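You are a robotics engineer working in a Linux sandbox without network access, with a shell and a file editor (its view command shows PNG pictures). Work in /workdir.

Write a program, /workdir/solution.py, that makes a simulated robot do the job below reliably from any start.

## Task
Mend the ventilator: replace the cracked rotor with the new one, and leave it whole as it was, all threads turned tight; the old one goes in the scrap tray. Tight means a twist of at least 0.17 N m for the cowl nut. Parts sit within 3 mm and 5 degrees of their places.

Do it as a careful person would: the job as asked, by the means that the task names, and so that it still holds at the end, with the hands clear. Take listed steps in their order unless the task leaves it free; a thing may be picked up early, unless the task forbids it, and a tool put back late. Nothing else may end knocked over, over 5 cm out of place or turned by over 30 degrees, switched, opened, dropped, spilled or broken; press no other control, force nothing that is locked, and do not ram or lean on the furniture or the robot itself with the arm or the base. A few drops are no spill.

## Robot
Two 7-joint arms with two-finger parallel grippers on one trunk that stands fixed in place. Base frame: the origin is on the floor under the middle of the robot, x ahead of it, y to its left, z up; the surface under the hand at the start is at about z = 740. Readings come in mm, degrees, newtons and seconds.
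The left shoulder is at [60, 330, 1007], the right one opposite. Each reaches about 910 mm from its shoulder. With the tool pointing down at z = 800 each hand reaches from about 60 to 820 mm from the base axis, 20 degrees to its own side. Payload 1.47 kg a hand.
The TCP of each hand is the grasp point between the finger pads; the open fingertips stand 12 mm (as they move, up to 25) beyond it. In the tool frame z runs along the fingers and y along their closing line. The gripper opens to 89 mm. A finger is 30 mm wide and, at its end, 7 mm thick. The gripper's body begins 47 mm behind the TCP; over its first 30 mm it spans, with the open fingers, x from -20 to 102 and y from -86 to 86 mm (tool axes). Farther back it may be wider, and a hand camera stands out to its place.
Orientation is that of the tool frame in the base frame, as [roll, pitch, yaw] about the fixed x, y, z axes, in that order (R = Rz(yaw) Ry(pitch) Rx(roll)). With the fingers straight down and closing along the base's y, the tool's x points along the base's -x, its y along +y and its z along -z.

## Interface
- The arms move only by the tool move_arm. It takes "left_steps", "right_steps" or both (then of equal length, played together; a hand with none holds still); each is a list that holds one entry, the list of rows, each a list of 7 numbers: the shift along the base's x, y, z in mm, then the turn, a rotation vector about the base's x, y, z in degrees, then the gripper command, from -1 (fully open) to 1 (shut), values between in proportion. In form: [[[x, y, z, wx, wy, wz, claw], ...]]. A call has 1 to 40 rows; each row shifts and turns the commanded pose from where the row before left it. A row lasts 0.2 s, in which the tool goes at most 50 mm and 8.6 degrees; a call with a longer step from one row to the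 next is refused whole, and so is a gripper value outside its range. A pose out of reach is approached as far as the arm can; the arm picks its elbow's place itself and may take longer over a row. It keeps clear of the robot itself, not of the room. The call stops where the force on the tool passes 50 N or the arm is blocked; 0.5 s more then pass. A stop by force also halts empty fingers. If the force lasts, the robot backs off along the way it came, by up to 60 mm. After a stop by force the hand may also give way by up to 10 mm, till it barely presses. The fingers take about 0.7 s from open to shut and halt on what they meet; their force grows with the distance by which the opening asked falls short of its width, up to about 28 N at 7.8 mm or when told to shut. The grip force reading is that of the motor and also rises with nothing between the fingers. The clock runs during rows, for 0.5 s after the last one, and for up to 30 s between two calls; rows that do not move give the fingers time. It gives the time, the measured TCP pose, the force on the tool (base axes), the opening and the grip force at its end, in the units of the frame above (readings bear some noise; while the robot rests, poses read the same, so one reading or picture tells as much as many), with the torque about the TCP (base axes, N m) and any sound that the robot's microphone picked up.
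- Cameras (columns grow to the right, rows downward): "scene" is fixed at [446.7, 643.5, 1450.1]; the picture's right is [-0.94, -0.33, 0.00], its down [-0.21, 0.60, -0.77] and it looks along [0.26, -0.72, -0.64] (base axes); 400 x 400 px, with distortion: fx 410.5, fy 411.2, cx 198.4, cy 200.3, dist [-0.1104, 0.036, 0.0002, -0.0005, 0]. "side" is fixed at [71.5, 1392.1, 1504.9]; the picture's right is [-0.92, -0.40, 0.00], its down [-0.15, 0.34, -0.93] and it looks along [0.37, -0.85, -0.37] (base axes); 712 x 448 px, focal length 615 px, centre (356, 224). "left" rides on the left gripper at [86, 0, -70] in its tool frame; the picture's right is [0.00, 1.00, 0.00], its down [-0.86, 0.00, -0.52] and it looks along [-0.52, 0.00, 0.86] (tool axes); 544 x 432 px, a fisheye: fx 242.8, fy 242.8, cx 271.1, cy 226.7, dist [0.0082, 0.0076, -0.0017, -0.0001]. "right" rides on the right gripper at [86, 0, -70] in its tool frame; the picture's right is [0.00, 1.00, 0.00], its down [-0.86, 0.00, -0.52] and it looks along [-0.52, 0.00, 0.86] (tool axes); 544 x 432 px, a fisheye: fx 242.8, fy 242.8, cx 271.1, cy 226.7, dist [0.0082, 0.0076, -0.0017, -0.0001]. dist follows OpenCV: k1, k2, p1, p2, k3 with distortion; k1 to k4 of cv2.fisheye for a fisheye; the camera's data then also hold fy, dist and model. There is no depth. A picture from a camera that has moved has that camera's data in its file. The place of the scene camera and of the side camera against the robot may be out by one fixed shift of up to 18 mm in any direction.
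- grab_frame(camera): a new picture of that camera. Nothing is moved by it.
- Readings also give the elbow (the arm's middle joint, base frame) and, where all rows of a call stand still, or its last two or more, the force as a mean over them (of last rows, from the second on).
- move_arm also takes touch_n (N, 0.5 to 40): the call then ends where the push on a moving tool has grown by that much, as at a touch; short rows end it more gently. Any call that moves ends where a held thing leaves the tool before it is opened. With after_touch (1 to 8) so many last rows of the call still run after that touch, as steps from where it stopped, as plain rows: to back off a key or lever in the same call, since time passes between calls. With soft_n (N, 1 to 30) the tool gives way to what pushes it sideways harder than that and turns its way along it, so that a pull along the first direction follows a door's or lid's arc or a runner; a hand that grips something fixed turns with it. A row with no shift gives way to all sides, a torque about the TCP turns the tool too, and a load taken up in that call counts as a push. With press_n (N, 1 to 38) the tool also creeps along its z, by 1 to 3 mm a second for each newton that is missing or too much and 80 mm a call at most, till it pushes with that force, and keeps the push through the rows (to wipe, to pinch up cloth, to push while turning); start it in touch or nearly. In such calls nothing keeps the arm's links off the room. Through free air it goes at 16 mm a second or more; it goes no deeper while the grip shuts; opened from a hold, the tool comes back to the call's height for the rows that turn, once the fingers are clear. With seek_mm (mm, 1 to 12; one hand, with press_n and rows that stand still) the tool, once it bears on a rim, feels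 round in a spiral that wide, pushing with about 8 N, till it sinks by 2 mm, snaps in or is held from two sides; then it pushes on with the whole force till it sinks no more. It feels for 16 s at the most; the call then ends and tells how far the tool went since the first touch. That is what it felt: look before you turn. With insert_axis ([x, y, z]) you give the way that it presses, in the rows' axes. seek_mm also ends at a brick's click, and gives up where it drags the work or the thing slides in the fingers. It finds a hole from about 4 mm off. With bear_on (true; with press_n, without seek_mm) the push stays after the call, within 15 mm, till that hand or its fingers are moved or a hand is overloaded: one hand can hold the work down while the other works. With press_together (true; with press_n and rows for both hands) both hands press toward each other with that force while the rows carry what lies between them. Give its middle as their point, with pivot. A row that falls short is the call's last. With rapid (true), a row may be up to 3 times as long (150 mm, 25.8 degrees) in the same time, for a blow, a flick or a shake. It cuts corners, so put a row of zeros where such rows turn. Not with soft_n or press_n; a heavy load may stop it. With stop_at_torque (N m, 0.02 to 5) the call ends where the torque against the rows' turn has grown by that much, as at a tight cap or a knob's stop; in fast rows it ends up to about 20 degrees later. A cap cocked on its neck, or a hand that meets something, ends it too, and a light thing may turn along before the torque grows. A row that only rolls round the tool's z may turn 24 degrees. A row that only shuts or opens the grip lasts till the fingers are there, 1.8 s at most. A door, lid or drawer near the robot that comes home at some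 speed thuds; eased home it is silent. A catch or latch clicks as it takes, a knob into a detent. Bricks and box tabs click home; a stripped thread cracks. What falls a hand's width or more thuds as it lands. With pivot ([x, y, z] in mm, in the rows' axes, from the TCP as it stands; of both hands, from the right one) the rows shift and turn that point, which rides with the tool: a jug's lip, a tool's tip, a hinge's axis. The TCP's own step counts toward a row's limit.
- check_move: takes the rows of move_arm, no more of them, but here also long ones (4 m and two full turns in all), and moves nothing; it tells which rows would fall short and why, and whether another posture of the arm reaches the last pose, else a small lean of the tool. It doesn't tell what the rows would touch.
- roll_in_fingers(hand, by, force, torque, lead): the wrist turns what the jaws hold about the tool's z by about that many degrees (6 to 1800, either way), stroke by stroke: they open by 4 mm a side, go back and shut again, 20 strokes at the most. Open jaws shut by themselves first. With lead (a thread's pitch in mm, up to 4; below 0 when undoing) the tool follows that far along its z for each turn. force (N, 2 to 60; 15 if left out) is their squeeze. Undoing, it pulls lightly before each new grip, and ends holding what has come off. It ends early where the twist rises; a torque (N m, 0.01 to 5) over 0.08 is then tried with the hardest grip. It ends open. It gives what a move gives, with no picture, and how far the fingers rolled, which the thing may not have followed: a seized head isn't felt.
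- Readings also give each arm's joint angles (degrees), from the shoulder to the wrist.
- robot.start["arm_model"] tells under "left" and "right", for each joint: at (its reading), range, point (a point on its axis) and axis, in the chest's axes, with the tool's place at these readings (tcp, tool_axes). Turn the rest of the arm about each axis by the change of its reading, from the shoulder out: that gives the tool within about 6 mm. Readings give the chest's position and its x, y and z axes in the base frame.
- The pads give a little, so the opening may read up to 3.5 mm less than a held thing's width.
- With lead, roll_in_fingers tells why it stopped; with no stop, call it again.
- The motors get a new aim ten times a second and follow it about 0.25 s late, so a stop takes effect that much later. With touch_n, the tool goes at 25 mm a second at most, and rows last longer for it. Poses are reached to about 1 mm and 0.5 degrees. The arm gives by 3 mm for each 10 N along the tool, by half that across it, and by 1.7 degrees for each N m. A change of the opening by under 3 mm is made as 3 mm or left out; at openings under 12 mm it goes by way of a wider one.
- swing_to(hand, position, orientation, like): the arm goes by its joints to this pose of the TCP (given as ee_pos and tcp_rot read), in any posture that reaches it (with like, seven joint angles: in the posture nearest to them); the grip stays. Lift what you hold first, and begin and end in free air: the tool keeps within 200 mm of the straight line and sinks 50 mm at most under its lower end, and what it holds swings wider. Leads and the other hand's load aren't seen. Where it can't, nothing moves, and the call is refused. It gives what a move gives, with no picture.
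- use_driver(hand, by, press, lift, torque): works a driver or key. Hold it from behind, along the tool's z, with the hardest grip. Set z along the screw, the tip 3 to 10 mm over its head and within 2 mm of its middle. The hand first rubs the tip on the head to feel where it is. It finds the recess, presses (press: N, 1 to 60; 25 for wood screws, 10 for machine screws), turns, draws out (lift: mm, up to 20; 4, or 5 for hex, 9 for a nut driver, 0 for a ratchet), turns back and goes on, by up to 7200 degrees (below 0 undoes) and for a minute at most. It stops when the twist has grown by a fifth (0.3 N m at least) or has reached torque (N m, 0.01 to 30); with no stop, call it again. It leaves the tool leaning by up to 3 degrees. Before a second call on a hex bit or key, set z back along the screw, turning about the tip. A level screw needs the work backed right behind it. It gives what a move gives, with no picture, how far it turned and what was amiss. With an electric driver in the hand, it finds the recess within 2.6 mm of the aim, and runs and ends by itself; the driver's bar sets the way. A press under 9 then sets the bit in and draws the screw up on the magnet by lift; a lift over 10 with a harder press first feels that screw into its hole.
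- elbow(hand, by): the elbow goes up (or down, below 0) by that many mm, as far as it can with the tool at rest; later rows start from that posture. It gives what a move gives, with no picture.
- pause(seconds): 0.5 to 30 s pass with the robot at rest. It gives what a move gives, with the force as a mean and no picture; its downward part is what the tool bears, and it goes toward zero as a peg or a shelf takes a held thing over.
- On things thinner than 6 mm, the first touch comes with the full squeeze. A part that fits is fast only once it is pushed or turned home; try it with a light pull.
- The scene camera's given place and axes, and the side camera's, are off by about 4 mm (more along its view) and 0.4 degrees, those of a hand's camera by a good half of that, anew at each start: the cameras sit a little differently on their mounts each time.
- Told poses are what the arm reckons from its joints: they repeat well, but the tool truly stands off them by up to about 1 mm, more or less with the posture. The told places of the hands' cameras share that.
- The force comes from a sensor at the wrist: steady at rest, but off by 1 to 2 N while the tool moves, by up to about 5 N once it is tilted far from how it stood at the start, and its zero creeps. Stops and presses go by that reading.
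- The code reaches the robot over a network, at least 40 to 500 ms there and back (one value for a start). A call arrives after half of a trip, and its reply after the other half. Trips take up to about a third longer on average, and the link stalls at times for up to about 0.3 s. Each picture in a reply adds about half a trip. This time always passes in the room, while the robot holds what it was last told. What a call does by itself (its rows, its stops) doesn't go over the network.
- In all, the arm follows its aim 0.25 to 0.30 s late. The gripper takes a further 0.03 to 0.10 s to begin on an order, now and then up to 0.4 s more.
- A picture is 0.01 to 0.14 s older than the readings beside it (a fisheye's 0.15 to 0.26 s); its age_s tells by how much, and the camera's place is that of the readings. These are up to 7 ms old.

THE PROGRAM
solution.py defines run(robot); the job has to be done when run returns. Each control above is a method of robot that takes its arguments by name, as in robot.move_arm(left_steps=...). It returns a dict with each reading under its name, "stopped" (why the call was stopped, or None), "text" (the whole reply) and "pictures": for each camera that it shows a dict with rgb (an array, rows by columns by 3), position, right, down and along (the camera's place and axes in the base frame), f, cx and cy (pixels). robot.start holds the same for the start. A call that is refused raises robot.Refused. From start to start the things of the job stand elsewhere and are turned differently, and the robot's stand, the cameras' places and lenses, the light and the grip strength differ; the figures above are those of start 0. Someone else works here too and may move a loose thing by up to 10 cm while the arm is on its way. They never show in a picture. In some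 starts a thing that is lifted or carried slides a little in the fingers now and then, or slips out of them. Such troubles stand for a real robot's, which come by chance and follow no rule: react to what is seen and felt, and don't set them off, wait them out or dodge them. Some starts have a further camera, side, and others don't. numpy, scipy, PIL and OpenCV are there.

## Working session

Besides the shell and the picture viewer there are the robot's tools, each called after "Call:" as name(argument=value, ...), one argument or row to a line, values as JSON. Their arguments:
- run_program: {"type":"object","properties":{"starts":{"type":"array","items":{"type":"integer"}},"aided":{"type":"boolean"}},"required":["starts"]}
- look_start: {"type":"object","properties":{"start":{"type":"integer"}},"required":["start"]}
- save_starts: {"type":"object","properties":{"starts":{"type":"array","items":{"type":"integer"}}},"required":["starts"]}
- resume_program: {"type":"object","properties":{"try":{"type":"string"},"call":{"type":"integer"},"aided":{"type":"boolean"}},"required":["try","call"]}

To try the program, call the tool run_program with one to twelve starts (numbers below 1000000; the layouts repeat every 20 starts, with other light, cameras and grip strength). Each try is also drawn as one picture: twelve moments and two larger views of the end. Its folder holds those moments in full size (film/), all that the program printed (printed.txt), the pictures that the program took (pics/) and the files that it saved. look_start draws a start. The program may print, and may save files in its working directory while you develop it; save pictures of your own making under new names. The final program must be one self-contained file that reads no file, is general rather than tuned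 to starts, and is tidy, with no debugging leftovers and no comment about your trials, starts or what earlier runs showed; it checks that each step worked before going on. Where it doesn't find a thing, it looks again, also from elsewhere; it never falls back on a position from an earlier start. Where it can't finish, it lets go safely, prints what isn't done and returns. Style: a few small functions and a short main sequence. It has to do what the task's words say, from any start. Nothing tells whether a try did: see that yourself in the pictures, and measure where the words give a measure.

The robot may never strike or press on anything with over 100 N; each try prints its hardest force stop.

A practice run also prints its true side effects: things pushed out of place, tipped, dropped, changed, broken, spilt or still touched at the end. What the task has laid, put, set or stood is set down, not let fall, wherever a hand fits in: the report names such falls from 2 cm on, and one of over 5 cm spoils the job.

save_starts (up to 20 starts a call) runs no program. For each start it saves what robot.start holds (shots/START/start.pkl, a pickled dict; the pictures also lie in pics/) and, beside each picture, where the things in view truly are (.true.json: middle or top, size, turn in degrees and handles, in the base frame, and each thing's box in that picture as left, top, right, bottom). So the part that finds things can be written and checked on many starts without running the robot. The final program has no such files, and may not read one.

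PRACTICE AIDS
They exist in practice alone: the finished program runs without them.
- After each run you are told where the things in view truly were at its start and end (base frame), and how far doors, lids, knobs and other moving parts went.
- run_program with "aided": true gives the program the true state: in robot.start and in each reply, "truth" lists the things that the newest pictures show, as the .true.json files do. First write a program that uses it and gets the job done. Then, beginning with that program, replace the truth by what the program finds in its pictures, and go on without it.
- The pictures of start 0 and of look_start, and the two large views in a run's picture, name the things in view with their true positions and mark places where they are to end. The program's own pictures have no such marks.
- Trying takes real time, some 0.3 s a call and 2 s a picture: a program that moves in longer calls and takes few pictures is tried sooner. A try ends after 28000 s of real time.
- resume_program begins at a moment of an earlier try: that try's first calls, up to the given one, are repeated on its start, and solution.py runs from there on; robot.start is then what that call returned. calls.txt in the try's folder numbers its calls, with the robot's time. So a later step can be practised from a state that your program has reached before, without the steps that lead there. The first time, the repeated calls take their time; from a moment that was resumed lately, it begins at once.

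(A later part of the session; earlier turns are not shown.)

```bash
cd /workdir && sed -n 330,730p solution.py
```

```text
        yaw = self.yaw if yaw is None else yaw
        for _ in range(3):
            shift = place - orientation(yaw, self.lean).apply(self.point) - self.read("ee_pos")
            turn, swing = yaw - self.yaw, self.lean - self.tilt
            count = int(max(length(shift) / step, (abs(turn) + length(swing)) / 8)) + 1
            path = [orientation(self.yaw + t * turn, self.tilt + t * swing)
                    for t in np.linspace(0, 1, count + 1)]
            stopped = self.play([[*shift / count, *(b * a.inv()).as_rotvec(degrees=True)]
                                 for a, b in zip(path, path[1:])], rest, **feeling)
            if feeling or not stopped:
                return stopped
        raise Trouble("the arm is stopped again and again")

    def swing(self, place, yaw, posture):
        """Go by the joints, into the posture nearest to this one."""
        turned = orientation(yaw, self.lean)
        goal = dict(position=(place - turned.apply(self.point)).tolist(),
                    orientation=turned.as_euler("xyz", degrees=True).tolist(),
                    like=[float(-self.side * self.yaw_at(place, 0)), *map(float, posture)])
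        for _ in range(3):
            with suppress(self.robot.Refused):
                reply, self.yaw = self.robot.swing_to(hand=self.name, **goal), yaw
                return self.note(reply)
        raise Trouble(f"the {self.name} arm finds no way into its posture")

    def settle(self, place, yaw=None, within=0.35):
        """Correct what a move has left over."""
        yaw = self.yaw if yaw is None else yaw
        for _ in range(5):
            miss = place - self.place
            worst = max(length(miss[:2]), abs(miss[2]) / 2, abs(yaw - self.yaw))
            if worst < within or self.push > 5:
                break
            self.move(self.place + miss * (1 if length(miss) > 2 else 0.7), yaw, step=10)

    def rise(self, z):
        if self.place[2] < z - 2:
            self.move(at(self.place, z), step=20)

    def travel(self, place, yaw=None, step=40, rest=0):
        """Up, across and down."""
        self.rise(CLEAR)
        if yaw is not None and abs(yaw - self.yaw) > 100 and not self.load:
            self.roll(yaw - self.yaw_at(place, 0) + self.yaw_at(self.place, 0) - self.yaw)
        self.move(at(place, max(place[2], CLEAR)), yaw, step, rest)
        if place[2] < CLEAR - 2:
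            self.move(place, yaw, step=15)

    def roll(self, angle, rise=0.0, rate=23, rest=0, **feeling):
        count = int(abs(angle) / rate) + 1
        axis = -self.rotation.apply(UP) if length(self.tilt) > 2 else UP
        return self.play([np.r_[rise * UP, angle * axis] / count] * count, rest, **feeling)

    def lower(self, z, step=1.0):
        """Go down towards z till something is felt twice at one height; gives that height."""
        for _ in range(6):
            before = self.place[2]
            count = int(abs(z - before) / step) + 1
            touched = self.play([[0, 0, (z - before) / count, 0, 0, 0]] * count, touch_n=2)
            if not touched or before - self.place[2] < 0.5:
                break
        return self.place[2]

    def give(self):
        """The row that adds one newton straight down, given how the joints and the tool yield."""
        turn, origin, points, axes = Rotation.identity(), np.zeros(3), [], []
        changes = self.read("joint angles") - self.model["at"]
        for change, point, axis in zip(changes, self.model["point"], self.model["axis"]):
            points.append(origin + turn.apply(point))
            axes.append(turn.apply(axis))
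            turn = turn * Rotation.from_rotvec(change * np.array(axis), degrees=True)
            origin = points[-1] - turn.apply(point)
        levers = np.cross(axes, origin + turn.apply(self.model["tcp"]) - points)
        bends = levers @ -UP / (1e6 * np.array([1.5, 1.5, 1, 1, 1, 0.8, 0.8]))
        fingers = self.rotation.apply(UP)
        return np.r_[bends @ levers - 0.15 * (UP + fingers * fingers[2]), np.degrees(bends @ axes)]

    def add_push(self, force):
        count = int(abs(force) / 3) + 1
        self.play([self.give() * force / count] * count, rest=2)

    def press(self, force):
        """Bring the downward push on what the hand touches to this force."""
        for _ in range(3):
            if abs(force - self.push) < 1.5 + force / 15:
                break
            self.add_push(force - self.push)

    def is_fast(self):
        """Whether the thing in the fingers withstands a light pull."""
        for _ in range(3):
            if self.push > -1.3:
                self.add_push(-2.5 - self.push)
        return self.push <= -1.3

    def grip(self, opening):
        if opening != self.opening:
            self.opening = opening
            self.play([], rest=2)

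    def shut_on(self, part):
        self.tare()
        self.grip(0)
        if abs(self.read("gripper_width") - part.width) > 2.5:
            raise Trouble(f"the fingers missed the {part.name}")

    def take(self, part, foot):
        self.load, self.point = part, self.rotation.inv().apply(foot - self.read("ee_pos"))

    def let_go(self):
        self.load, self.point = None, FINGERTIPS
        if self.opening == 0 and self.read("gripper_width") > 3:
            self.grip(min(float(self.read("gripper_width")) + 14, 89))

    def picture(self, set_white=False):
        """A white-balanced picture; set the white only with the ventilator in view."""
        picture = dict(self.robot.grab_frame(camera=self.name)["pictures"][self.name])
        if set_white:
            self.white = palest_colour(picture["rgb"])
        picture["rgb"] = np.float32(picture["rgb"] / self.white)
        picture["position"] = picture["position"] - self.rotation.apply(self.camera_error)
        return picture

    def hover(self, camera_place, yaw):
        """Bring the camera to a place, the hand upright and the elbow up."""
        self.rise(CLEAR)
        self.point, self.lean = FINGERTIPS, UPRIGHT
        place = camera_place - orientation(yaw).apply(CAMERA - FINGERTIPS)
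        if length(place - self.place) > 3 or abs(yaw - self.yaw) > 3:
            self.travel(place, yaw, rest=2)
        if max(abs(self.read("joint angles")[[2, 4]])) > 40 and place[2] > CLEAR + 100:
            self.straighten(place, yaw)

    def look_down(self, xy, z):
        self.hover(at(xy, z + 260), self.yaw_at(xy, 150))
        return self.picture()

    def straighten(self, place, yaw):
        """Take up the upright posture in which the wrist can make a nearly full turn."""
        self.point, self.lean = FINGERTIPS, UPRIGHT
        self.swing(place, yaw, [0, 0, 115, 0, 70, self.side * (yaw - self.yaw_at(place, 180))])
        self.play([], rest=2)

    def stand_aside(self):
        place = at(self.shoulder + [380, self.side * 170], TABLE + 260)
        if length(self.place - place) > 10:
            self.rise(CLEAR + 60)
            heading = self.yaw_at(place, 0) - self.yaw_at(self.place, 0)
            self.lean = Rotation.from_euler("z", heading, degrees=True).apply(at(self.lean, 0))[:2]
            self.move(place, self.yaw + heading)
            self.straighten(place, self.yaw_at(place, 150))


# ---------------------------------------------------------------- the table and both arms

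class Bench:
    """Both arms, the latest plan of the table, and what is known of the ventilator."""

    def __init__(self, robot):
        readings = dict(robot.start)
        self.arms = [Arm(robot, readings, name) for name in ("left", "right")]
        self.hand, self.helper = self.arms
        self.plan, self.bare, self.viewpoint = None, None, 0
        self.vent = self.stud_line = self.approach = self.held_at = None
        self.topmost, self.nuts = COWL, []
        self.home, self.nut_spots, self.pulled = None, {}, False

    def clear_for(self, arm):
        """Send the other arm out of this one's way."""
        self.release_hold()
        self.arms[arm is self.arms[0]].stand_aside()

    def survey(self):
        """Make a plan of the table from high above."""
        arm, (x, y) = self.hand, VIEWPOINTS[self.viewpoint % len(VIEWPOINTS)]
        self.clear_for(arm)
        if self.plan is None:
            arm.stand_aside()
        arm.rise(CLEAR)
        arm.opening = 0
        arm.hover(np.array([x, arm.side * y, TABLE + 460]), arm.side * 165)
        self.plan = plan_table(arm.picture(set_white=True), arm.place)
        self.bare = ndimage.median_filter(self.plan.masks["wood"], 5)

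    def search(self, part, near=None):
        """Roughly where a loose part lies on the plan."""
        found = self.plan.find(part, near)
        if found is None:
            raise Unseen(f"the {part.name} is not to be seen")
        return found

    def locate(self, arm, part, xy, foot=TABLE):
        """Look at a part from straight above; gives its middle and the view."""
        for _ in range(4):
            view = View(arm.look_down(xy, foot + part.face), xy, foot + part.face)
            rough = view.find(part, xy)
            if rough is None or length(rough - xy) > 125:
                break
            aim, xy = xy, view.middle(part, rough)
            if length(xy - aim) < 10:
                return xy, view
        raise Unseen(f"the {part.name} is not where it was")

    def free_spot(self, part, near):
        """Claim the nearest bare place for a part: a rotor where both arms reach it, the others
        on the working arm's side."""
        xy, aside = self.plan.xy, unit(self.approach + 90 * self.hand.side)
        room = ndimage.distance_transform_edt(np.pad(self.bare, 1))[1:-1, 1:-1] * self.plan.cell
        margins = [3 * (room - max(part.radius + 28, 60)), xy[..., 0] - 340]
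        if part in (OLD_ROTOR, NEW_ROTOR):
            margins += [arm.spare_reach(xy) - 40 for arm in self.arms]
        else:
            margins += [self.hand.spare_reach(xy) - 90,
                        (xy - self.vent) @ aside - part.radius - 100]
        cost = length(xy - near) - 30 * np.minimum(margins, 0).sum(0)
        spot = xy.reshape(-1, 2)[cost.argmin()]
        self.bare &= length(xy - spot) > part.radius + 20
        return spot

    def look_at_vent(self):
        """Measure the ventilator's middle and the line of its studs, and see what is on it."""
        if self.vent is None:
            self.vent = self.search(COWL)
            if self.vent[1] < -30:
                self.helper, self.hand = self.arms
                self.clear_for(self.hand)
        picture = self.hand.look_down(self.vent, NUT_SEAT if self.topmost is COWL else FLANGE_TOP)
        if View(picture, self.vent, FLANGE_TOP).find(BASE) is None:
            self.vent, view = self.locate(self.hand, COWL, self.vent, COWL_SEAT)
            angle, period = view.mark_angle(self.vent, 60, 72, 2), 180
            self.topmost = COWL
        else:
            self.vent, view = self.locate(self.hand, BASE, self.vent)
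            angle, period = view.mark_angle(self.vent, 76, 84, 4) + 45, 90
            self.topmost = next((rotor for rotor in (OLD_ROTOR, NEW_ROTOR)
                                 if view.share(rotor.rings[0][0], self.vent, 35) > 0.2), BASE)
        known = angle if self.stud_line is None else self.stud_line
        self.stud_line = known + wrap(angle - known, period)
        self.nuts = [end for end in (1, -1)
                     if self.topmost is COWL and view.share("dark", self.stud(end), 13) > 0.4]

    def expect(self, topmost, nuts=0):
        self.look_at_vent()
        if self.topmost is not topmost or len(self.nuts) != nuts:
            raise Trouble(f"the ventilator shows its {self.topmost.name} and {len(self.nuts)} nuts")

    def stud(self, end):
        return self.vent + end * STUD_RADIUS * unit(self.stud_line)

    def hold_down(self, corner, spot, lean, wrist, opening):
        """Lay a corner of the helper's leaning fingers on a spot of the ventilator."""
        arm, back = self.helper, at(-unit(self.approach), 0)
        swerve = self.approach - arm.yaw_at(self.vent, 0)
        flip = 1 if swerve * arm.side > 0 else -1
        arm.point, arm.lean = np.array(corner), tilt_towards(swerve, lean)
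        arm.swing(at(arm.shoulder + [540, 0], TABLE + 190), swerve + arm.side * wrist,
                  [15, 0, 135, -150 * flip, 30, wrist - 30 * flip])
        arm.opening, arm.lean = opening, tilt_towards(self.approach, lean)
        yaw = self.approach + arm.side * wrist
        arm.move(at(spot + 60 * back, CLEAR + 40), yaw)
        self.held_at = spot
        arm.move(spot + 14 * back + 10 * UP, yaw, step=15)
        arm.move(spot + 6 * UP, yaw, step=5, rest=2)
        arm.tare()
        if abs(arm.lower(spot[2] - 7) - spot[2]) > 4:
            raise Trouble("the helping hand did not find the ventilator")
        arm.press(15)

    def hold_flange(self):
        spot = at(self.vent - 85.5 * unit(self.approach), FLANGE_TOP)
        self.hold_down([0, -6 * self.helper.side, 23], spot, lean=50, wrist=-90, opening=0)
        self.helper.picture(set_white=True)

    def hold_screen(self):
        spot = at(self.vent - 17 * unit(self.approach), SCREEN_TOP)
        self.hold_down([15, 0, 12], spot, lean=62, wrist=0, opening=89)

    def release_hold(self):
        if self.held_at is not None:
            arm, back = self.helper, at(-unit(self.approach), 0)
            if length(arm.place - self.held_at) < 10 and arm.push > 3:
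                arm.press(0)
            arm.move(at(arm.place, self.held_at[2] + 7), step=3)
            arm.move(self.held_at + 16 * back + 12 * UP, step=8)
            arm.move(at(self.held_at + 100 * back, CLEAR + 40), step=25)
            self.held_at = None

    def make_safe(self):
        """Take the forces off, put down what is carried and lift the hands."""
        for arm in [self.hand] if self.held_at is not None else self.arms:
            if abs(arm.push) > 4 and arm.place[2] < CLEAR:
                arm.press(0)
            if not arm.load:
                arm.let_go()
        self.release_hold()
        for arm in self.arms:
            if arm.load:
                self.clear_for(arm)
                set_down(arm, self.free_spot(arm.load, arm.place[:2]), slack=25)
            arm.rise(CLEAR)


# ---------------------------------------------------------------- handling

def reach_round(arm, part, foot, yaw, slack=0):
    """Bring the open fingers down on both sides of a part; they may stop short by the slack."""
    tips = foot + (part.tips + 15 * np.sin(np.radians(length(arm.lean)))) * UP
    arm.rise(CLEAR)
    arm.opening = part.width + 15
    arm.travel(tips + 30 * UP, yaw)
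    arm.tare()
    if not arm.move(tips, yaw, step=5, touch_n=6) and arm.push < 4:
        return arm.settle(tips, within=0.6)
    arm.press(0)
    if arm.place[2] - tips[2] > slack:
        raise Trouble(f"the fingers met something over the {part.name}")


def grasp(arm, part, foot, wrist=120, goal=None):
    """Take a loose part. The hand leans outwards if the part or its goal is too far to reach."""
    farthest = foot if goal is None else min(foot, goal, key=arm.spare_reach)
    lean = np.clip(-arm.spare_reach(farthest) / 2.2, 0, 40)
    arm.lean = tilt_towards(arm.yaw_at(farthest, 0), lean)
    yaw = arm.yaw_at(farthest, 180) if lean else arm.yaw_at(foot, wrist)
    reach_round(arm, part, foot, yaw, slack=7)
    arm.shut_on(part)
    across = arm.rotation.apply([0, 1, 0])
    arm.take(part, foot + across * ((arm.place - foot) @ across))


def pick_up(bench, arm, part, rough, goal=None):
    """Look closely at a part on the table and take it, the fingers where there is most room."""
    xy, view = bench.locate(arm, part, rough)

    def room(wrist):
        sides = arm.yaw_at(xy, wrist) + np.r_[50:131:10, 230:311:10]
        beside = xy + unit(sides)[:, None] * (part.radius + np.array([[9], [16], [23]]))
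        return view.sample(view.masks["wood"], beside).mean() - abs(wrist - 130) / 3000

    grasp(arm, part, at(xy, TABLE), max(range(60, 240, 10), key=room) if part is NUT else 130, goal)
    vacated = length(bench.plan.xy - xy) < 1.2 * part.radius + 8
    bench.plan.masks[part.rings[0][0]] &= ~vacated
    bench.bare |= vacated
    return xy, view


def set_down(arm, xy, z=TABLE, slack=13):
    """Let go only once the part stands, no more than slack from the height at which it should."""
    arm.travel(at(xy, z + 45), step=30)
    arm.move(at(xy, z + 12), step=5, touch_n=5)
    if abs(arm.lower(z - slack - 3, step=1.5) - z) > slack:
        raise Trouble(f"the {arm.load.name} found no footing")
    arm.let_go()
    arm.rise(CLEAR)


def within_reach(bench, arm, part, near=None):
    """Where a part lies for this arm to take; the nearer arm brings it there if need be."""
    xy = bench.search(part, near)
    if arm.spare_reach(xy) < 0:
        carrier = max(bench.arms, key=lambda each: each.spare_reach(xy))
        bench.clear_for(carrier)
        spot = bench.free_spot(part, xy)
        pick_up(bench, carrier, part, xy)
        set_down(carrier, spot)
        xy = spot
    bench.clear_for(arm)
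    return xy


def perch_on_pins(arm, xy, yaw, perch):
    """Rest the part in the hand on top of its pins to learn its height: it may have slid."""
    arm.travel(at(xy + [4, 0], STUD_TOP + 4), yaw, step=30)
    if not -6 < arm.lower(perch - 8, step=1.5) - perch < 18:
        raise Trouble(f"the {arm.load.name} did not find its pins")
    arm.take(arm.load, at(arm.place, perch))
    arm.move(at(arm.place, perch + 4), step=3)


def feel_home(arm, xy, yaw, perch, seat, sway):
    """Lower the part in the hand onto its pins, swaying it here and there till it sinks."""
    for offset in search_pattern(1.5):
        perch_on_pins(arm, xy, yaw, perch)
        arm.settle(at(xy + offset, perch + 4), yaw)
        if arm.lower(seat - 4, step=0.7) > seat + 3:
            arm.add_push(4)
            arm.play([[0, 0, 0, 0, 0, way * sway / 4] for way in np.repeat([1, -1, -1, 1], 4)])
            arm.lower(seat - 4, step=0.7)
        if arm.place[2] < seat + 3:
            return arm.let_go()
        arm.move(at(arm.place, perch + 10), step=3)
    raise Trouble(f"the {arm.load.name} does not go on")


def regrip_nut(arm, foot, way):
    """Open, wind the wrist back and grip again, for a stroke that way (1 undoes, -1 does up)."""
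    arm.let_go()
    arm.roll(arm.yaw_at(foot, 180) - way * STROKE / 2 - arm.yaw)
    arm.settle(foot + NUT.tips * UP, within=0.8)
    arm.shut_on(NUT)
```

```bash
cd /workdir && sed -n 730,1115p solution.py
```

```text
def loosen(bench, stud):
    """Undo a tight nut till it runs freely."""
    arm, foot = bench.hand, at(stud, NUT_SEAT)
    reach_round(arm, NUT, foot, arm.yaw_at(foot, 120))
    for _ in range(4):
        bench.helper.press(15)
        regrip_nut(arm, foot, 1)
        if not arm.roll(STROKE, THREAD_PITCH / 2, rate=15, rest=2) and abs(arm.twist) < 0.08:
            return arm.let_go()
    raise Trouble("the nut does not come loose")


def run_off(arm, stud):
    """Turn a loose nut past the end of its thread, and only then lift it, straight up."""
    foot, climbed, catches = at(stud, NUT_SEAT), THREAD_PITCH * STROKE / 360, 0
    reach_round(arm, NUT, foot, arm.yaw_at(foot, 120))
    for _ in range(13):
        regrip_nut(arm, foot + min(climbed + 0.8, 5) * UP, 1)
        yaw = arm.yaw
        catches += arm.roll(STROKE, rate=20, stop_at_torque=0.08)
        if catches > 3:
            raise Trouble("the nut runs stiffly")
        climbed += THREAD_PITCH * (arm.yaw - yaw) / 360
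        if climbed > STUD_TOP - NUT_SEAT - THREAD_PITCH:
            arm.move(arm.place + 4.5 * UP, step=5, rest=2)
            if arm.push > -1.3 and not arm.move(arm.place + 8 * UP, step=2, touch_n=2.5):
                return arm.take(NUT, arm.place - NUT.tips * UP)
            arm.move(foot + (5 + NUT.tips) * UP, step=2)
    raise Trouble("the nut does not come off")


def start_thread(arm, stud):
    """Set the nut in the hand on a stud and turn it till the thread has taken."""
    arm.travel(at(stud, CLEAR), arm.yaw + arm.yaw_at(stud, 0) - arm.yaw_at(arm.place, 0), step=30)
    above = STUD_TOP + 11
    for offset in search_pattern(1.8):
        arm.roll(arm.yaw_at(stud, 180) + 90 - arm.yaw)
        arm.settle(at(stud + offset, above))
        if not -6 < arm.lower(STUD_TOP - 12, step=0.8) - STUD_TOP < 9:
            break
        arm.load = None
        arm.tare()
        arm.add_push(3)
        arm.roll(-180, -THREAD_PITCH / 2, rate=8, stop_at_torque=0.08)
        if arm.is_fast():
            arm.add_push(2 - arm.push)
            return arm.let_go()
        arm.load, above = NUT, arm.place[2] + 2
    raise Trouble("the nut does not take the thread")


def tighten(bench):
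    """Turn the gripped nut on in small steps; True once it has borne the full twist twice."""
    arm, twists = bench.hand, []
    bench.helper.press(15)
    while len(twists) < 16 and sum(twist > TIGHT for twist in twists) < 2:
        arm.roll(-2.5, rate=1.5, rest=1)
        twists.append(arm.twist)
    return sorted(twists)[-2] > 0.85 * TIGHT


def screw_down(bench, stud):
    """Run a nut down its stud and turn it tight."""
    arm, foot = bench.hand, at(stud, NUT_SEAT + 0.5)
    reach_round(arm, NUT, foot, arm.yaw_at(foot, 150))
    for _ in range(14):
        bench.helper.press(15)
        regrip_nut(arm, foot, -1)
        if arm.roll(20 - STROKE, -0.7, rate=8, stop_at_torque=0.12) and tighten(bench):
            return arm.let_go()
    raise Trouble("the nut does not come tight")


def touch_top(arm, xy, z):
    """Lay the shut fingertips on a thing; gives how much higher than z it stands."""
    arm.rise(CLEAR)
    arm.grip(0)
    arm.travel(at(xy, CLEAR + 5))
    return arm.lower(z - 8, step=1.5) - z


def pull_off_spindle(bench):
    """Pull the cracked rotor harder and harder while the helper bears on the screen's rim."""
    arm, foot = bench.hand, at(bench.vent, ROTOR_SEAT)
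    yaw = arm.yaw + wrap(bench.approach + 180 - arm.yaw)
    arm.travel(at(bench.vent, CLEAR + 130), yaw)
    bench.hold_screen()
    reach_round(arm, OLD_ROTOR, foot, yaw)
    arm.shut_on(OLD_ROTOR)
    start = arm.place[2]
    for _ in range(18):
        bench.helper.press(np.clip(8 - 1.25 * arm.push, 15, 38))
        arm.add_push(-3)
        if arm.place[2] > start + 4 and arm.push > -4:
            bench.pulled = True
            arm.take(OLD_ROTOR, arm.place - OLD_ROTOR.tips * UP)
            bench.clear_for(arm)
            return arm.move(at(foot, SCREEN_TOP + 5), step=4)
    raise Trouble("the cracked rotor does not come off")


def touch_seated(bench, part, seat, top):
    """Lay the fingertips on a part that was put on. One that lies askew is taken up again."""
    arm = bench.hand
    proud = touch_top(arm, bench.vent, top)
    if abs(proud) > 4:
        xy = bench.locate(arm, part._replace(rings=part.rings[:-1]), bench.vent, seat)[0]
        grasp(arm, part, at(xy, seat + proud - 2))
        raise Trouble(f"the {part.name} lay askew")


def fish_out(bench, rotor, blade, downhill):
    """Lift a wedged rotor out of the housing by its topmost blade and lay it on the table."""
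    arm, opening = bench.hand, 32
    arm.lean, arm.opening = tilt_towards(downhill, 25), opening
    yaw = arm.yaw_along(blade, downhill + 90)
    fingers = orientation(yaw, arm.lean).apply(UP)
    arm.travel(blade - 45 * fingers, yaw, rest=2)
    arm.move(blade + 10 * fingers, yaw, step=4, touch_n=3)
    arm.grip(0)
    if arm.read("gripper_width") < 1 or arm.move(arm.place - 80 * fingers, step=4, touch_n=8):
        arm.grip(opening)
        arm.move(arm.place - 55 * fingers, step=5)
        raise Trouble(f"the {rotor.name} is stuck in the housing")
    edge = bench.free_spot(rotor, bench.vent - [150, 0]) - 35 * unit(downhill)
    arm.lean = tilt_towards(downhill, 40)
    arm.move(at(edge + 25 * unit(downhill), arm.place[2]), step=30)
    arm.lower(TABLE + 30, step=3)
    arm.grip(opening)
    arm.move(at(edge, TABLE + 24), step=4, touch_n=5)
    arm.move(at(edge - 25 * unit(downhill), TABLE + 34), step=5)


def take_by_hub(bench, rotor, middle, tilt, downhill):
    """Take up a tilted rotor, drawing it inwards as it rises so that it leaves the screen be."""
    arm = bench.hand
    arm.lean, arm.opening = tilt_towards(downhill, -min(tilt, 25)), rotor.width + 15
    arm.travel(at(middle + tilt / 4 * unit(downhill), CLEAR), arm.yaw_along(middle, downhill))
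    arm.lower(ROTOR_SEAT + 10, step=1.5)
    arm.shut_on(rotor)
    arm.take(rotor, arm.place + rotor.tips * arm.rotation.apply(UP))
    arm.move(arm.place + at(bench.vent - middle, 12), step=2)
    arm.move(arm.place + 35 * UP, step=4)
    arm.lean = UPRIGHT


def check_rotor(bench, rotor):
    """See and feel that a rotor sits on the spindle; one that fell in beside it is taken out."""
    level = HUB_TOP + 8
    view = View(bench.hand.look_down(bench.vent, FLANGE_TOP), bench.vent, level)
    middle = view.middle(rotor, bench.vent)
    patch = view.patch(rotor.rings[0][0], middle, rotor.radius + 3)
    tilt, downhill = rotor_slope(patch)
    if tilt < 27 and length(middle - bench.vent) < 8:
        return touch_seated(bench, rotor, ROTOR_SEAT, HUB_TOP)
    depth = patch @ unit(downhill)
    blade = patch[depth < depth.min() + 12].mean(0)
    if length(blade - bench.vent) < 16:
        fish_out(bench, rotor, at(blade, level), downhill)
    else:
        take_by_hub(bench, rotor, middle, tilt, downhill)
    raise Trouble(f"the {rotor.name} lay tilted in the housing")


def press_home(bench):
    """Push the new rotor down its spindle till it snaps, and try it with a pull."""
    arm = bench.hand
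    check_rotor(bench, NEW_ROTOR)
    arm.tare()
    for force in range(10, 39, 4):
        arm.add_push(force - arm.push)
        if "snap" in arm.readings["text"]:
            break
    arm.press(0)
    arm.rise(HUB_TOP + 6)
    reach_round(arm, NEW_ROTOR, at(bench.vent, ROTOR_SEAT), arm.yaw)
    arm.shut_on(NEW_ROTOR)
    fast = arm.is_fast()
    arm.move(at(arm.place, ROTOR_SEAT + NEW_ROTOR.tips), step=2)
    arm.let_go()
    if not fast:
        raise Trouble("the new rotor has not snapped home")


def shift_vent(bench, goal):
    """Slide the closed ventilator over the table by its knob."""
    arm = bench.hand
    grasp(arm, COWL, at(bench.vent, COWL_SEAT), goal=goal)
    arm.load = None
    arm.move(at(goal, COWL_SEAT), step=8)
    arm.settle(at(goal, COWL_SEAT), within=0.6)
    bench.vent = arm.place[:2]
    arm.let_go()


def turn_vent(bench, turn):
    """Turn the closed ventilator by its knob. Two grips, crosswise, draw it under the fingers,
    so that its middle is known by feel."""
    arm = bench.hand
    grasp(arm, COWL, at(bench.vent, COWL_SEAT), wrist=90)
    foot = arm.place
    arm.let_go()
    arm.roll(90 * arm.side)
    arm.settle(foot + COWL.tips * UP)
    arm.shut_on(COWL)
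    yaw = arm.yaw
    arm.roll(turn, rate=6, rest=2)
    bench.vent = arm.place[:2]
    bench.stud_line += arm.yaw - yaw
    arm.let_go()


def free_approach(bench):
    """The heading along which the helper can come in low without meeting the tray or the rotor."""
    swerves = np.arange(-36, 37, 3)
    headings = bench.helper.yaw_at(bench.vent, 0) + swerves
    lanes = bench.vent - unit(headings)[:, None] * np.arange(150, 200, 10)[:, None]
    things = ndimage.binary_opening(bench.plan.masks["red"] | bench.plan.masks["blue"])
    room = bench.plan.sample(ndimage.distance_transform_edt(~things) * bench.plan.cell, lanes)
    strain = 0.2 * abs(swerves - 15 * bench.helper.side)
    return headings[np.argmax(np.minimum(room.min(1), 45) - strain)]


# ---------------------------------------------------------------- the steps

def line_up_vent(bench):
    """Bring the ventilator within reach, its studs square to the way the helper comes in.
    Where it is then felt and where it is seen gives the error of the camera's mount."""
    arm = bench.hand
    bench.home = bench.home or (bench.vent, bench.stud_line)
    for each, needed in ((bench.helper, -110), (arm, STUD_RADIUS + 10)):
        too_far = needed - each.spare_reach(bench.vent)
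        if too_far > 10:
            shift_vent(bench, bench.vent - too_far * unit(each.yaw_at(bench.vent, 0)))
            bench.look_at_vent()
    bench.approach = free_approach(bench)
    turn_vent(bench, wrap(bench.approach + 90 - bench.stud_line, 180))
    felt = bench.vent
    bench.look_at_vent()
    error = bench.vent - felt
    if length(error) > 9 or abs(wrap(bench.approach + 90 - bench.stud_line, 180)) > 8:
        raise Trouble("the ventilator did not follow the hand")
    arm.camera_error += arm.rotation.inv().apply(at(error, 0))
    bench.home = bench.home[0] - error, bench.home[1]


def take_off_nuts(bench):
    arm = bench.hand
    bench.hold_flange()
    for end in bench.nuts:
        bench.look_at_vent()
        loosen(bench, bench.stud(end))
    arm.rise(CLEAR)
    bench.clear_for(arm)
    for end in bench.nuts:
        bench.look_at_vent()
        run_off(arm, bench.stud(end))
        bench.nut_spots[end] = bench.free_spot(NUT, bench.vent - [150, 0])
        set_down(arm, bench.nut_spots[end])
    bench.expect(COWL)


def take_off_cowl(bench):
    arm = bench.hand
    if bench.topmost is COWL:
        grasp(arm, COWL, at(bench.vent, COWL_SEAT))
        arm.move(arm.place + 16 * UP, step=2, rest=2)
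        if arm.push < -3:
            arm.move(at(arm.place, COWL_SEAT), step=2)
            arm.let_go()
            raise Trouble("the base comes up with the cowl")
        set_down(arm, bench.free_spot(COWL, bench.vent))
    bench.expect(OLD_ROTOR)


def pull_old_rotor(bench):
    if bench.topmost is not OLD_ROTOR:
        return
    if bench.pulled:
        check_rotor(bench, OLD_ROTOR)
    arm, tray = bench.hand, bench.search(TRAY)
    if arm.spare_reach(tray) > 15:
        goal = at(bench.locate(arm, TRAY, tray)[0], TRAY_FLOOR)
    else:
        goal = at(bench.free_spot(OLD_ROTOR, (bench.vent + tray) / 2), TABLE)
    pull_off_spindle(bench)
    set_down(arm, goal[:2], goal[2])
    bench.expect(BASE)


def scrap_old_rotor(bench):
    tray = bench.search(TRAY)
    arm = max(bench.arms, key=lambda each: each.spare_reach(tray))
    if bench.plan.find(OLD_ROTOR) is not None:
        rotor = within_reach(bench, arm, OLD_ROTOR)
        tray = bench.locate(arm, TRAY, tray)[0]
        pick_up(bench, arm, OLD_ROTOR, rotor, tray)
        set_down(arm, tray, TRAY_FLOOR)
    bench.clear_for(arm)
    bench.locate(arm, SCRAPPED, tray, TRAY_FLOOR)


def fit_new_rotor(bench):
    arm = bench.hand
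    if bench.topmost is BASE:
        pick_up(bench, arm, NEW_ROTOR, within_reach(bench, arm, NEW_ROTOR))
        yaw = arm.yaw_at(bench.vent, 130)
        feel_home(arm, bench.vent, yaw, SPINDLE_TOP, ROTOR_SEAT + 2, sway=24)
        bench.expect(NEW_ROTOR)
    press_home(bench)


def fit_cowl(bench):
    arm = bench.hand
    if bench.topmost is NEW_ROTOR:
        cowl, view = pick_up(bench, arm, COWL, within_reach(bench, arm, COWL))
        yaw = arm.yaw + wrap(bench.stud_line - view.mark_angle(cowl, 60, 68, 2), 180)
        feel_home(arm, bench.vent, yaw, COWL_SEAT + 11, COWL_SEAT, sway=6)
    bench.expect(COWL)
    touch_seated(bench, COWL, COWL_SEAT, KNOB_TOP)


def fit_nuts(bench):
    """Start each nut on its own stud, turn both tight, and try the first once more."""
    arm = bench.hand
    for end in {1, -1} - set(bench.nuts):
        pick_up(bench, arm, NUT, within_reach(bench, arm, NUT, bench.nut_spots.get(end)))
        start_thread(arm, bench.stud(end))
        bench.expect(COWL, len(bench.nuts) + 1)
    bench.hold_flange()
    for end in (-1, 1, -1):
        bench.look_at_vent()
        screw_down(bench, bench.stud(end))
        if touch_top(arm, bench.stud(end), NUT_TOP) > 2.5:
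            loosen(bench, bench.stud(end))
            run_off(arm, bench.stud(end))
            raise Trouble("a nut jammed above its seat")


def put_vent_back(bench):
    place, stud_line = bench.home
    for _ in range(2):
        if abs(stud_line - bench.stud_line) > 1.5:
            turn_vent(bench, stud_line - bench.stud_line)
        if length(place - bench.vent) > 1.2:
            shift_vent(bench, place)
        bench.expect(COWL, nuts=2)


STEPS = [("line up the ventilator", line_up_vent),
         ("take off the nuts", take_off_nuts),
         ("take off the cowl", take_off_cowl),
         ("pull the cracked rotor", pull_old_rotor),
         ("put the cracked rotor in the scrap tray", scrap_old_rotor),
         ("press the new rotor on", fit_new_rotor),
         ("put the cowl on", fit_cowl),
         ("screw the nuts on tight", fit_nuts),
         ("put the ventilator back as it stood", put_vent_back)]


def attempt(robot, bench, title, step):
    """Do a step from a fresh look at the table, again if it goes wrong; True when it is done."""
    bench.viewpoint = 0
    for _ in range(6):
        try:
            bench.make_safe()
            bench.survey()
            bench.look_at_vent()
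            step(bench)
            return True
        except (Trouble, robot.Refused) as trouble:
            print(f"Trying to {title}: {trouble}")
            bench.viewpoint += isinstance(trouble, Unseen)
    return False


def run(robot):
    bench = Bench(robot)
    for number, (title, step) in enumerate(STEPS):
        if not attempt(robot, bench, title, step):
            print("Not done:", "; ".join(title for title, _ in STEPS[number:]))
            break
    attempt(robot, bench, "clear the hands", lambda _: bench.hand.stand_aside())
```

Call:
run_program(
  starts=[301,320,321,322,323,324,325,326,327,328,329,330],
  aided=false,
)

```text
start 301: the program ran to its end; ended at 1062 s after 597 calls; force stops 0; side effects: none; picture: runs/051_start301/film.png
truly, at the start (base frame, mm): vent base middle [538.0, 156.0, 771.0], turned -62.0 degrees; fly screen middle [538.0, 156.0, 768.0], turned -62.0 degrees; vent cowl middle [538.0, 156.0, 795.0], turned -62.0 degrees; rotor middle [548.0, -162.0, 751.0], turned -36.0 degrees; cowl nut middle [508.0, 212.0, 803.0], turned -62.0 degrees; cowl nut middle [569.0, 100.0, 803.0], turned -62.0 degrees; scrap top [695.0, -210.0, 744.0], turned -90.0 degrees; scrap tray middle [695.0, -210.0, 757.0], turned -90.0 degrees
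truly, at the end (base frame, mm): vent base middle [539.0, 156.0, 771.0], turned -61.0 degrees; fly screen middle [538.0, 156.0, 768.0], turned -61.0 degrees; vent cowl middle [538.0, 156.0, 795.0], turned -61.0 degrees; rotor middle [538.0, 156.0, 777.0], turned -16.0 degrees; cowl nut middle [508.0, 212.0, 803.0], turned -68.0 degrees; cowl nut middle [570.0, 100.0, 803.0], turned -80.0 degrees; cracked rotor middle [697.0, -209.0, 755.0], turned -55.0 degrees; scrap top [695.0, -210.0, 744.0], turned -90.0 degrees

start 320: the program ran to its end; ended at 1103 s after 634 calls; force stops 0; side effects: none; picture: runs/051_start320/film.png
truly, at the start (base frame, mm): vent base middle [623.0, 43.0, 771.0], turned -109.0 degrees; fly screen middle [623.0, 43.0, 768.0], turned -109.0 degrees; vent cowl middle [623.0, 43.0, 795.0], turned -109.0 degrees; rotor middle [576.0, -215.0, 751.0], turned 24.0 degrees; cowl nut middle [644.0, 104.0, 803.0], turned -109.0 degrees; cowl nut middle [602.0, -18.0, 803.0], turned -109.0 degrees; scrap top [745.0, -210.0, 744.0], turned -90.0 degrees; scrap tray middle [745.0, -210.0, 757.0], turned -90.0 degrees
truly, at the end (base frame, mm): vent base middle [623.0, 45.0, 771.0], turned -109.0 degrees; fly screen middle [622.0, 44.0, 768.0], turned -111.0 degrees; vent cowl middle [623.0, 44.0, 795.0], turned -109.0 degrees; rotor middle [622.0, 44.0, 777.0], turned 4.0 degrees; cowl nut middle [644.0, 105.0, 803.0], turned -111.0 degrees; cowl nut middle [603.0, -16.0, 803.0], turned -123.0 degrees; cracked rotor middle [748.0, -210.0, 755.0], turned -68.0 degrees; scrap top [745.0, -210.0, 744.0], turned -90.0 degrees

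start 321: the program ran to its end; ended at 1143 s after 608 calls; force stops 0; side effects: none; picture: runs/051_start321/film.png
truly, at the start (base frame, mm): vent base middle [538.0, 156.0, 771.0], turned -62.0 degrees; fly screen middle [538.0, 156.0, 768.0], turned -62.0 degrees; vent cowl middle [538.0, 156.0, 795.0], turned -62.0 degrees; rotor middle [548.0, -162.0, 751.0], turned -36.0 degrees; cowl nut middle [508.0, 212.0, 803.0], turned -62.0 degrees; cowl nut middle [569.0, 100.0, 803.0], turned -62.0 degrees; scrap top [695.0, -210.0, 744.0], turned -90.0 degrees; scrap tray middle [695.0, -210.0, 757.0], turned -90.0 degrees; vent leaflet middle [833.0, 237.0, 873.0], turned -89.0 degrees
truly, at the end (base frame, mm): vent base middle [539.0, 156.0, 771.0], turned -62.0 degrees; fly screen middle [538.0, 155.0, 768.0], turned -67.0 degrees; vent cowl middle [539.0, 156.0, 795.0], turned -62.0 degrees; rotor middle [538.0, 156.0, 777.0], turned -14.0 degrees; cowl nut middle [509.0, 212.0, 803.0], turned -83.0 degrees; cowl nut middle [569.0, 100.0, 803.0], turned -81.0 degrees; cracked rotor middle [698.0, -210.0, 755.0], turned -58.0 degrees; scrap top [695.0, -210.0, 744.0], turned -90.0 degrees

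start 322: the program ran to its end; ended at 1080 s after 604 calls; force stops 0; side effects: none; picture: runs/051_start322/film.png
truly, at the start (base frame, mm): vent base middle [542.0, 186.0, 771.0], turned -138.0 degrees; vent cowl middle [542.0, 186.0, 795.0], turned -138.0 degrees; rotor middle [566.0, -20.0, 751.0], turned -91.0 degrees; cowl nut middle [590.0, 229.0, 803.0], turned -138.0 degrees; cowl nut middle [495.0, 143.0, 803.0], turned -138.0 degrees; scrap top [645.0, -210.0, 744.0], turned -90.0 degrees; scrap tray middle [645.0, -210.0, 757.0], turned -90.0 degrees
truly, at the end (base frame, mm): vent base middle [544.0, 187.0, 771.0], turned -138.0 degrees; vent cowl middle [543.0, 186.0, 795.0], turned -138.0 degrees; rotor middle [545.0, 187.0, 777.0], turned -155.0 degrees; cowl nut middle [591.0, 229.0, 803.0], turned -135.0 degrees; cowl nut middle [496.0, 144.0, 803.0], turned -160.0 degrees; cracked rotor middle [645.0, -209.0, 755.0], turned -56.0 degrees; scrap top [645.0, -210.0, 744.0], turned -90.0 degrees; scrap tray middle [645.0, -210.0, 757.0], turned -90.0 degrees

start 323: the program ran to its end; ended at 1177 s after 606 calls; force stops 0; side effects: none; picture: runs/051_start323/film.png
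truly, at the start (base frame, mm): vent base middle [460.0, 295.0, 771.0], turned -84.0 degrees; fly screen middle [460.0, 295.0, 768.0], turned -84.0 degrees; vent cowl middle [460.0, 295.0, 795.0], turned -84.0 degrees; rotor middle [431.0, 62.0, 751.0], turned -22.0 degrees; cowl nut middle [454.0, 358.0, 803.0], turned -84.0 degrees; cowl nut middle [467.0, 231.0, 803.0], turned -84.0 degrees; scrap top [607.0, 13.0, 744.0], turned 32.0 degrees; scrap tray middle [607.0, 13.0, 757.0], turned 32.0 degrees; vent leaflet middle [846.0, 158.0, 873.0], turned -84.0 degrees
truly, at the end (base frame, mm): vent base middle [461.0, 295.0, 771.0], turned -83.0 degrees; fly screen middle [460.0, 296.0, 768.0], turned -83.0 degrees; vent cowl middle [460.0, 295.0, 795.0], turned -83.0 degrees; rotor middle [460.0, 296.0, 777.0], turned -31.0 degrees; cowl nut middle [453.0, 359.0, 803.0], turned -99.0 degrees; cowl nut middle [469.0, 232.0, 803.0], turned -114.0 degrees; cracked rotor middle [607.0, 15.0, 755.0], turned -43.0 degrees

start 324: the program ran to its end; ended at 1221 s after 610 calls; force stops 0; side effects: none; picture: runs/051_start324/film.png
truly, at the start (base frame, mm): vent base middle [539.0, 174.0, 771.0], turned -115.0 degrees; fly screen middle [539.0, 174.0, 768.0], turned -115.0 degrees; vent cowl middle [539.0, 174.0, 795.0], turned -115.0 degrees; rotor middle [394.0, -21.0, 751.0], turned -78.0 degrees; cowl nut middle [565.0, 233.0, 803.0], turned -115.0 degrees; cowl nut middle [512.0, 116.0, 803.0], turned -115.0 degrees; scrap top [595.0, -160.0, 744.0], turned -90.0 degrees; scrap tray middle [595.0, -160.0, 757.0], turned -90.0 degrees
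truly, at the end (base frame, mm): vent base middle [539.0, 174.0, 771.0], turned -115.0 degrees; fly screen middle [540.0, 174.0, 768.0], turned -115.0 degrees; vent cowl middle [539.0, 174.0, 795.0], turned -115.0 degrees; rotor middle [539.0, 175.0, 777.0], turned -106.0 degrees; cowl nut middle [565.0, 232.0, 803.0], turned -102.0 degrees; cowl nut middle [512.0, 115.0, 803.0], turned -133.0 degrees; cracked rotor middle [595.0, -159.0, 755.0], turned -57.0 degrees; scrap top [595.0, -160.0, 744.0], turned -90.0 degrees

start 325: the program ran to its end; ended at 1299 s after 647 calls; force stops 0; side effects: none; picture: runs/051_start325/film.png
truly, at the start (base frame, mm): vent base middle [622.0, 249.0, 771.0], turned -86.0 degrees; fly screen middle [622.0, 249.0, 768.0], turned -86.0 degrees; vent cowl middle [622.0, 249.0, 795.0], turned -86.0 degrees; rotor middle [402.0, 104.0, 751.0], turned 132.0 degrees; cowl nut middle [617.0, 313.0, 803.0], turned -86.0 degrees; cowl nut middle [626.0, 186.0, 803.0], turned -86.0 degrees; scrap top [595.0, -160.0, 744.0], turned -90.0 degrees; scrap tray middle [595.0, -160.0, 757.0], turned -90.0 degrees
truly, at the end (base frame, mm): vent base middle [623.0, 249.0, 771.0], turned -86.0 degrees; fly screen middle [623.0, 249.0, 768.0], turned -86.0 degrees; vent cowl middle [623.0, 249.0, 795.0], turned -85.0 degrees; rotor middle [623.0, 248.0, 777.0], turned 124.0 degrees; cowl nut middle [618.0, 313.0, 803.0], turned -79.0 degrees; cowl nut middle [627.0, 185.0, 803.0], turned -99.0 degrees; cracked rotor middle [597.0, -160.0, 755.0], turned -65.0 degrees; scrap top [595.0, -160.0, 744.0], turned -90.0 degrees
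Trying to press the new rotor on: the fingers missed the new rotor

start 326: the program ran to its end; ended at 1173 s after 624 calls; force stops 0; side effects: none; picture: runs/051_start326/film.png
truly, at the start (base frame, mm): vent base middle [573.0, 138.0, 771.0], turned -101.0 degrees; fly screen middle [573.0, 138.0, 768.0], turned -101.0 degrees; vent cowl middle [573.0, 138.0, 795.0], turned -101.0 degrees; rotor middle [678.0, -29.0, 751.0], turned 80.0 degrees; cowl nut middle [585.0, 201.0, 803.0], turned -101.0 degrees; cowl nut middle [561.0, 75.0, 803.0], turned -101.0 degrees; scrap top [510.0, -162.0, 744.0], turned -167.0 degrees; scrap tray middle [510.0, -162.0, 757.0], turned -167.0 degrees
truly, at the end (base frame, mm): vent base middle [573.0, 138.0, 771.0], turned -100.0 degrees; fly screen middle [572.0, 137.0, 768.0], turned -100.0 degrees; vent cowl middle [573.0, 138.0, 795.0], turned -100.0 degrees; rotor middle [573.0, 137.0, 777.0], turned 56.0 degrees; cowl nut middle [584.0, 201.0, 803.0], turned -101.0 degrees; cowl nut middle [562.0, 75.0, 803.0], turned -118.0 degrees; cracked rotor middle [510.0, -162.0, 755.0], turned -61.0 degrees; scrap top [511.0, -162.0, 744.0], turned -167.0 degrees; scrap tray middle [511.0, -162.0, 757.0], turned -167.0 degrees

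start 327: the program ran to its end; ended at 1086 s after 629 calls; force stops 0; side effects: none; picture: runs/051_start327/film.png
truly, at the start (base frame, mm): vent base middle [523.0, 172.0, 771.0], turned -89.0 degrees; fly screen middle [523.0, 172.0, 768.0], turned -89.0 degrees; vent cowl middle [523.0, 172.0, 795.0], turned -89.0 degrees; rotor middle [315.0, -182.0, 751.0], turned 148.0 degrees; cowl nut middle [522.0, 236.0, 803.0], turned -89.0 degrees; cowl nut middle [524.0, 108.0, 803.0], turned -89.0 degrees; scrap top [493.0, -87.0, 744.0], turned 118.0 degrees; scrap tray middle [493.0, -87.0, 757.0], turned 118.0 degrees; vent leaflet middle [779.0, 231.0, 873.0], turned -105.0 degrees
truly, at the end (base frame, mm): vent base middle [524.0, 172.0, 771.0], turned -89.0 degrees; fly screen middle [524.0, 172.0, 768.0], turned -92.0 degrees; vent cowl middle [523.0, 172.0, 795.0], turned -89.0 degrees; rotor middle [525.0, 172.0, 777.0], turned 156.0 degrees; cowl nut middle [522.0, 236.0, 803.0], turned -94.0 degrees; cowl nut middle [525.0, 108.0, 803.0], turned -116.0 degrees; cracked rotor middle [494.0, -87.0, 755.0], turned -52.0 degrees; scrap top [493.0, -87.0, 744.0], turned 118.0 degrees

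start 328: the program ran to its end; ended at 1096 s after 608 calls; force stops 0; side effects: none; picture: runs/051_start328/film.png
truly, at the start (base frame, mm): vent base middle [523.0, 249.0, 771.0], turned -136.0 degrees; fly screen middle [523.0, 249.0, 768.0], turned -136.0 degrees; vent cowl middle [523.0, 249.0, 795.0], turned -136.0 degrees; rotor middle [469.0, -9.0, 751.0], turned 15.0 degrees; cowl nut middle [569.0, 294.0, 803.0], turned -136.0 degrees; cowl nut middle [477.0, 205.0, 803.0], turned -136.0 degrees; scrap top [595.0, -160.0, 744.0], turned -90.0 degrees; scrap tray middle [595.0, -160.0, 757.0], turned -90.0 degrees; vent leaflet middle [803.0, 293.0, 873.0], turned -90.0 degrees
truly, at the end (base frame, mm): vent base middle [524.0, 250.0, 771.0], turned -135.0 degrees; fly screen middle [524.0, 251.0, 768.0], turned -135.0 degrees; vent cowl middle [524.0, 250.0, 795.0], turned -135.0 degrees; rotor middle [523.0, 251.0, 777.0], turned -42.0 degrees; cowl nut middle [570.0, 295.0, 803.0], turned -133.0 degrees; cowl nut middle [478.0, 205.0, 803.0], turned -157.0 degrees; cracked rotor middle [599.0, -159.0, 755.0], turned -51.0 degrees; scrap top [595.0, -160.0, 744.0], turned -90.0 degrees

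start 329: the program ran to its end; ended at 1129 s after 603 calls; force stops 0; side effects: none; picture: runs/051_start329/film.png
truly, at the start (base frame, mm): vent base middle [637.0, 221.0, 771.0], turned -108.0 degrees; fly screen middle [637.0, 221.0, 768.0], turned -108.0 degrees; vent cowl middle [637.0, 221.0, 795.0], turned -108.0 degrees; rotor middle [475.0, 7.0, 751.0], turned -118.0 degrees; cowl nut middle [657.0, 282.0, 803.0], turned -108.0 degrees; cowl nut middle [618.0, 160.0, 803.0], turned -108.0 degrees; scrap top [695.0, -110.0, 744.0], turned -90.0 degrees; scrap tray middle [695.0, -110.0, 757.0], turned -90.0 degrees; vent leaflet middle [896.0, 326.0, 873.0], turned -86.0 degrees
truly, at the end (base frame, mm): vent base middle [637.0, 222.0, 771.0], turned -108.0 degrees; fly screen middle [637.0, 223.0, 768.0], turned -108.0 degrees; vent cowl middle [637.0, 222.0, 795.0], turned -107.0 degrees; rotor middle [638.0, 223.0, 777.0], turned -137.0 degrees; cowl nut middle [656.0, 283.0, 803.0], turned -101.0 degrees; cowl nut middle [617.0, 161.0, 803.0], turned -133.0 degrees; cracked rotor middle [697.0, -110.0, 755.0], turned -57.0 degrees; scrap top [695.0, -110.0, 744.0], turned -90.0 degrees

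start 330: the program ran to its end; ended at 1227 s after 618 calls; force stops 0; side effects: none; picture: runs/051_start330/film.png
truly, at the start (base frame, mm): vent base middle [637.0, 180.0, 771.0], turned -11.0 degrees; fly screen middle [637.0, 180.0, 768.0], turned -11.0 degrees; vent cowl middle [637.0, 180.0, 795.0], turned -11.0 degrees; rotor middle [670.0, -20.0, 751.0], turned 118.0 degrees; cowl nut middle [574.0, 192.0, 803.0], turned -11.0 degrees; cowl nut middle [700.0, 168.0, 803.0], turned -11.0 degrees; scrap top [745.0, -210.0, 744.0], turned -90.0 degrees
truly, at the end (base frame, mm): vent base middle [636.0, 179.0, 771.0], turned -10.0 degrees; fly screen middle [637.0, 179.0, 768.0], turned -11.0 degrees; vent cowl middle [637.0, 179.0, 795.0], turned -11.0 degrees; rotor middle [637.0, 178.0, 777.0], turned 135.0 degrees; cowl nut middle [573.0, 191.0, 803.0], turned -1.0 degrees; cowl nut middle [699.0, 168.0, 803.0], turned -43.0 degrees; cracked rotor middle [746.0, -209.0, 755.0], turned -57.0 degrees; scrap top [745.0, -210.0, 744.0], turned -90.0 degrees
```

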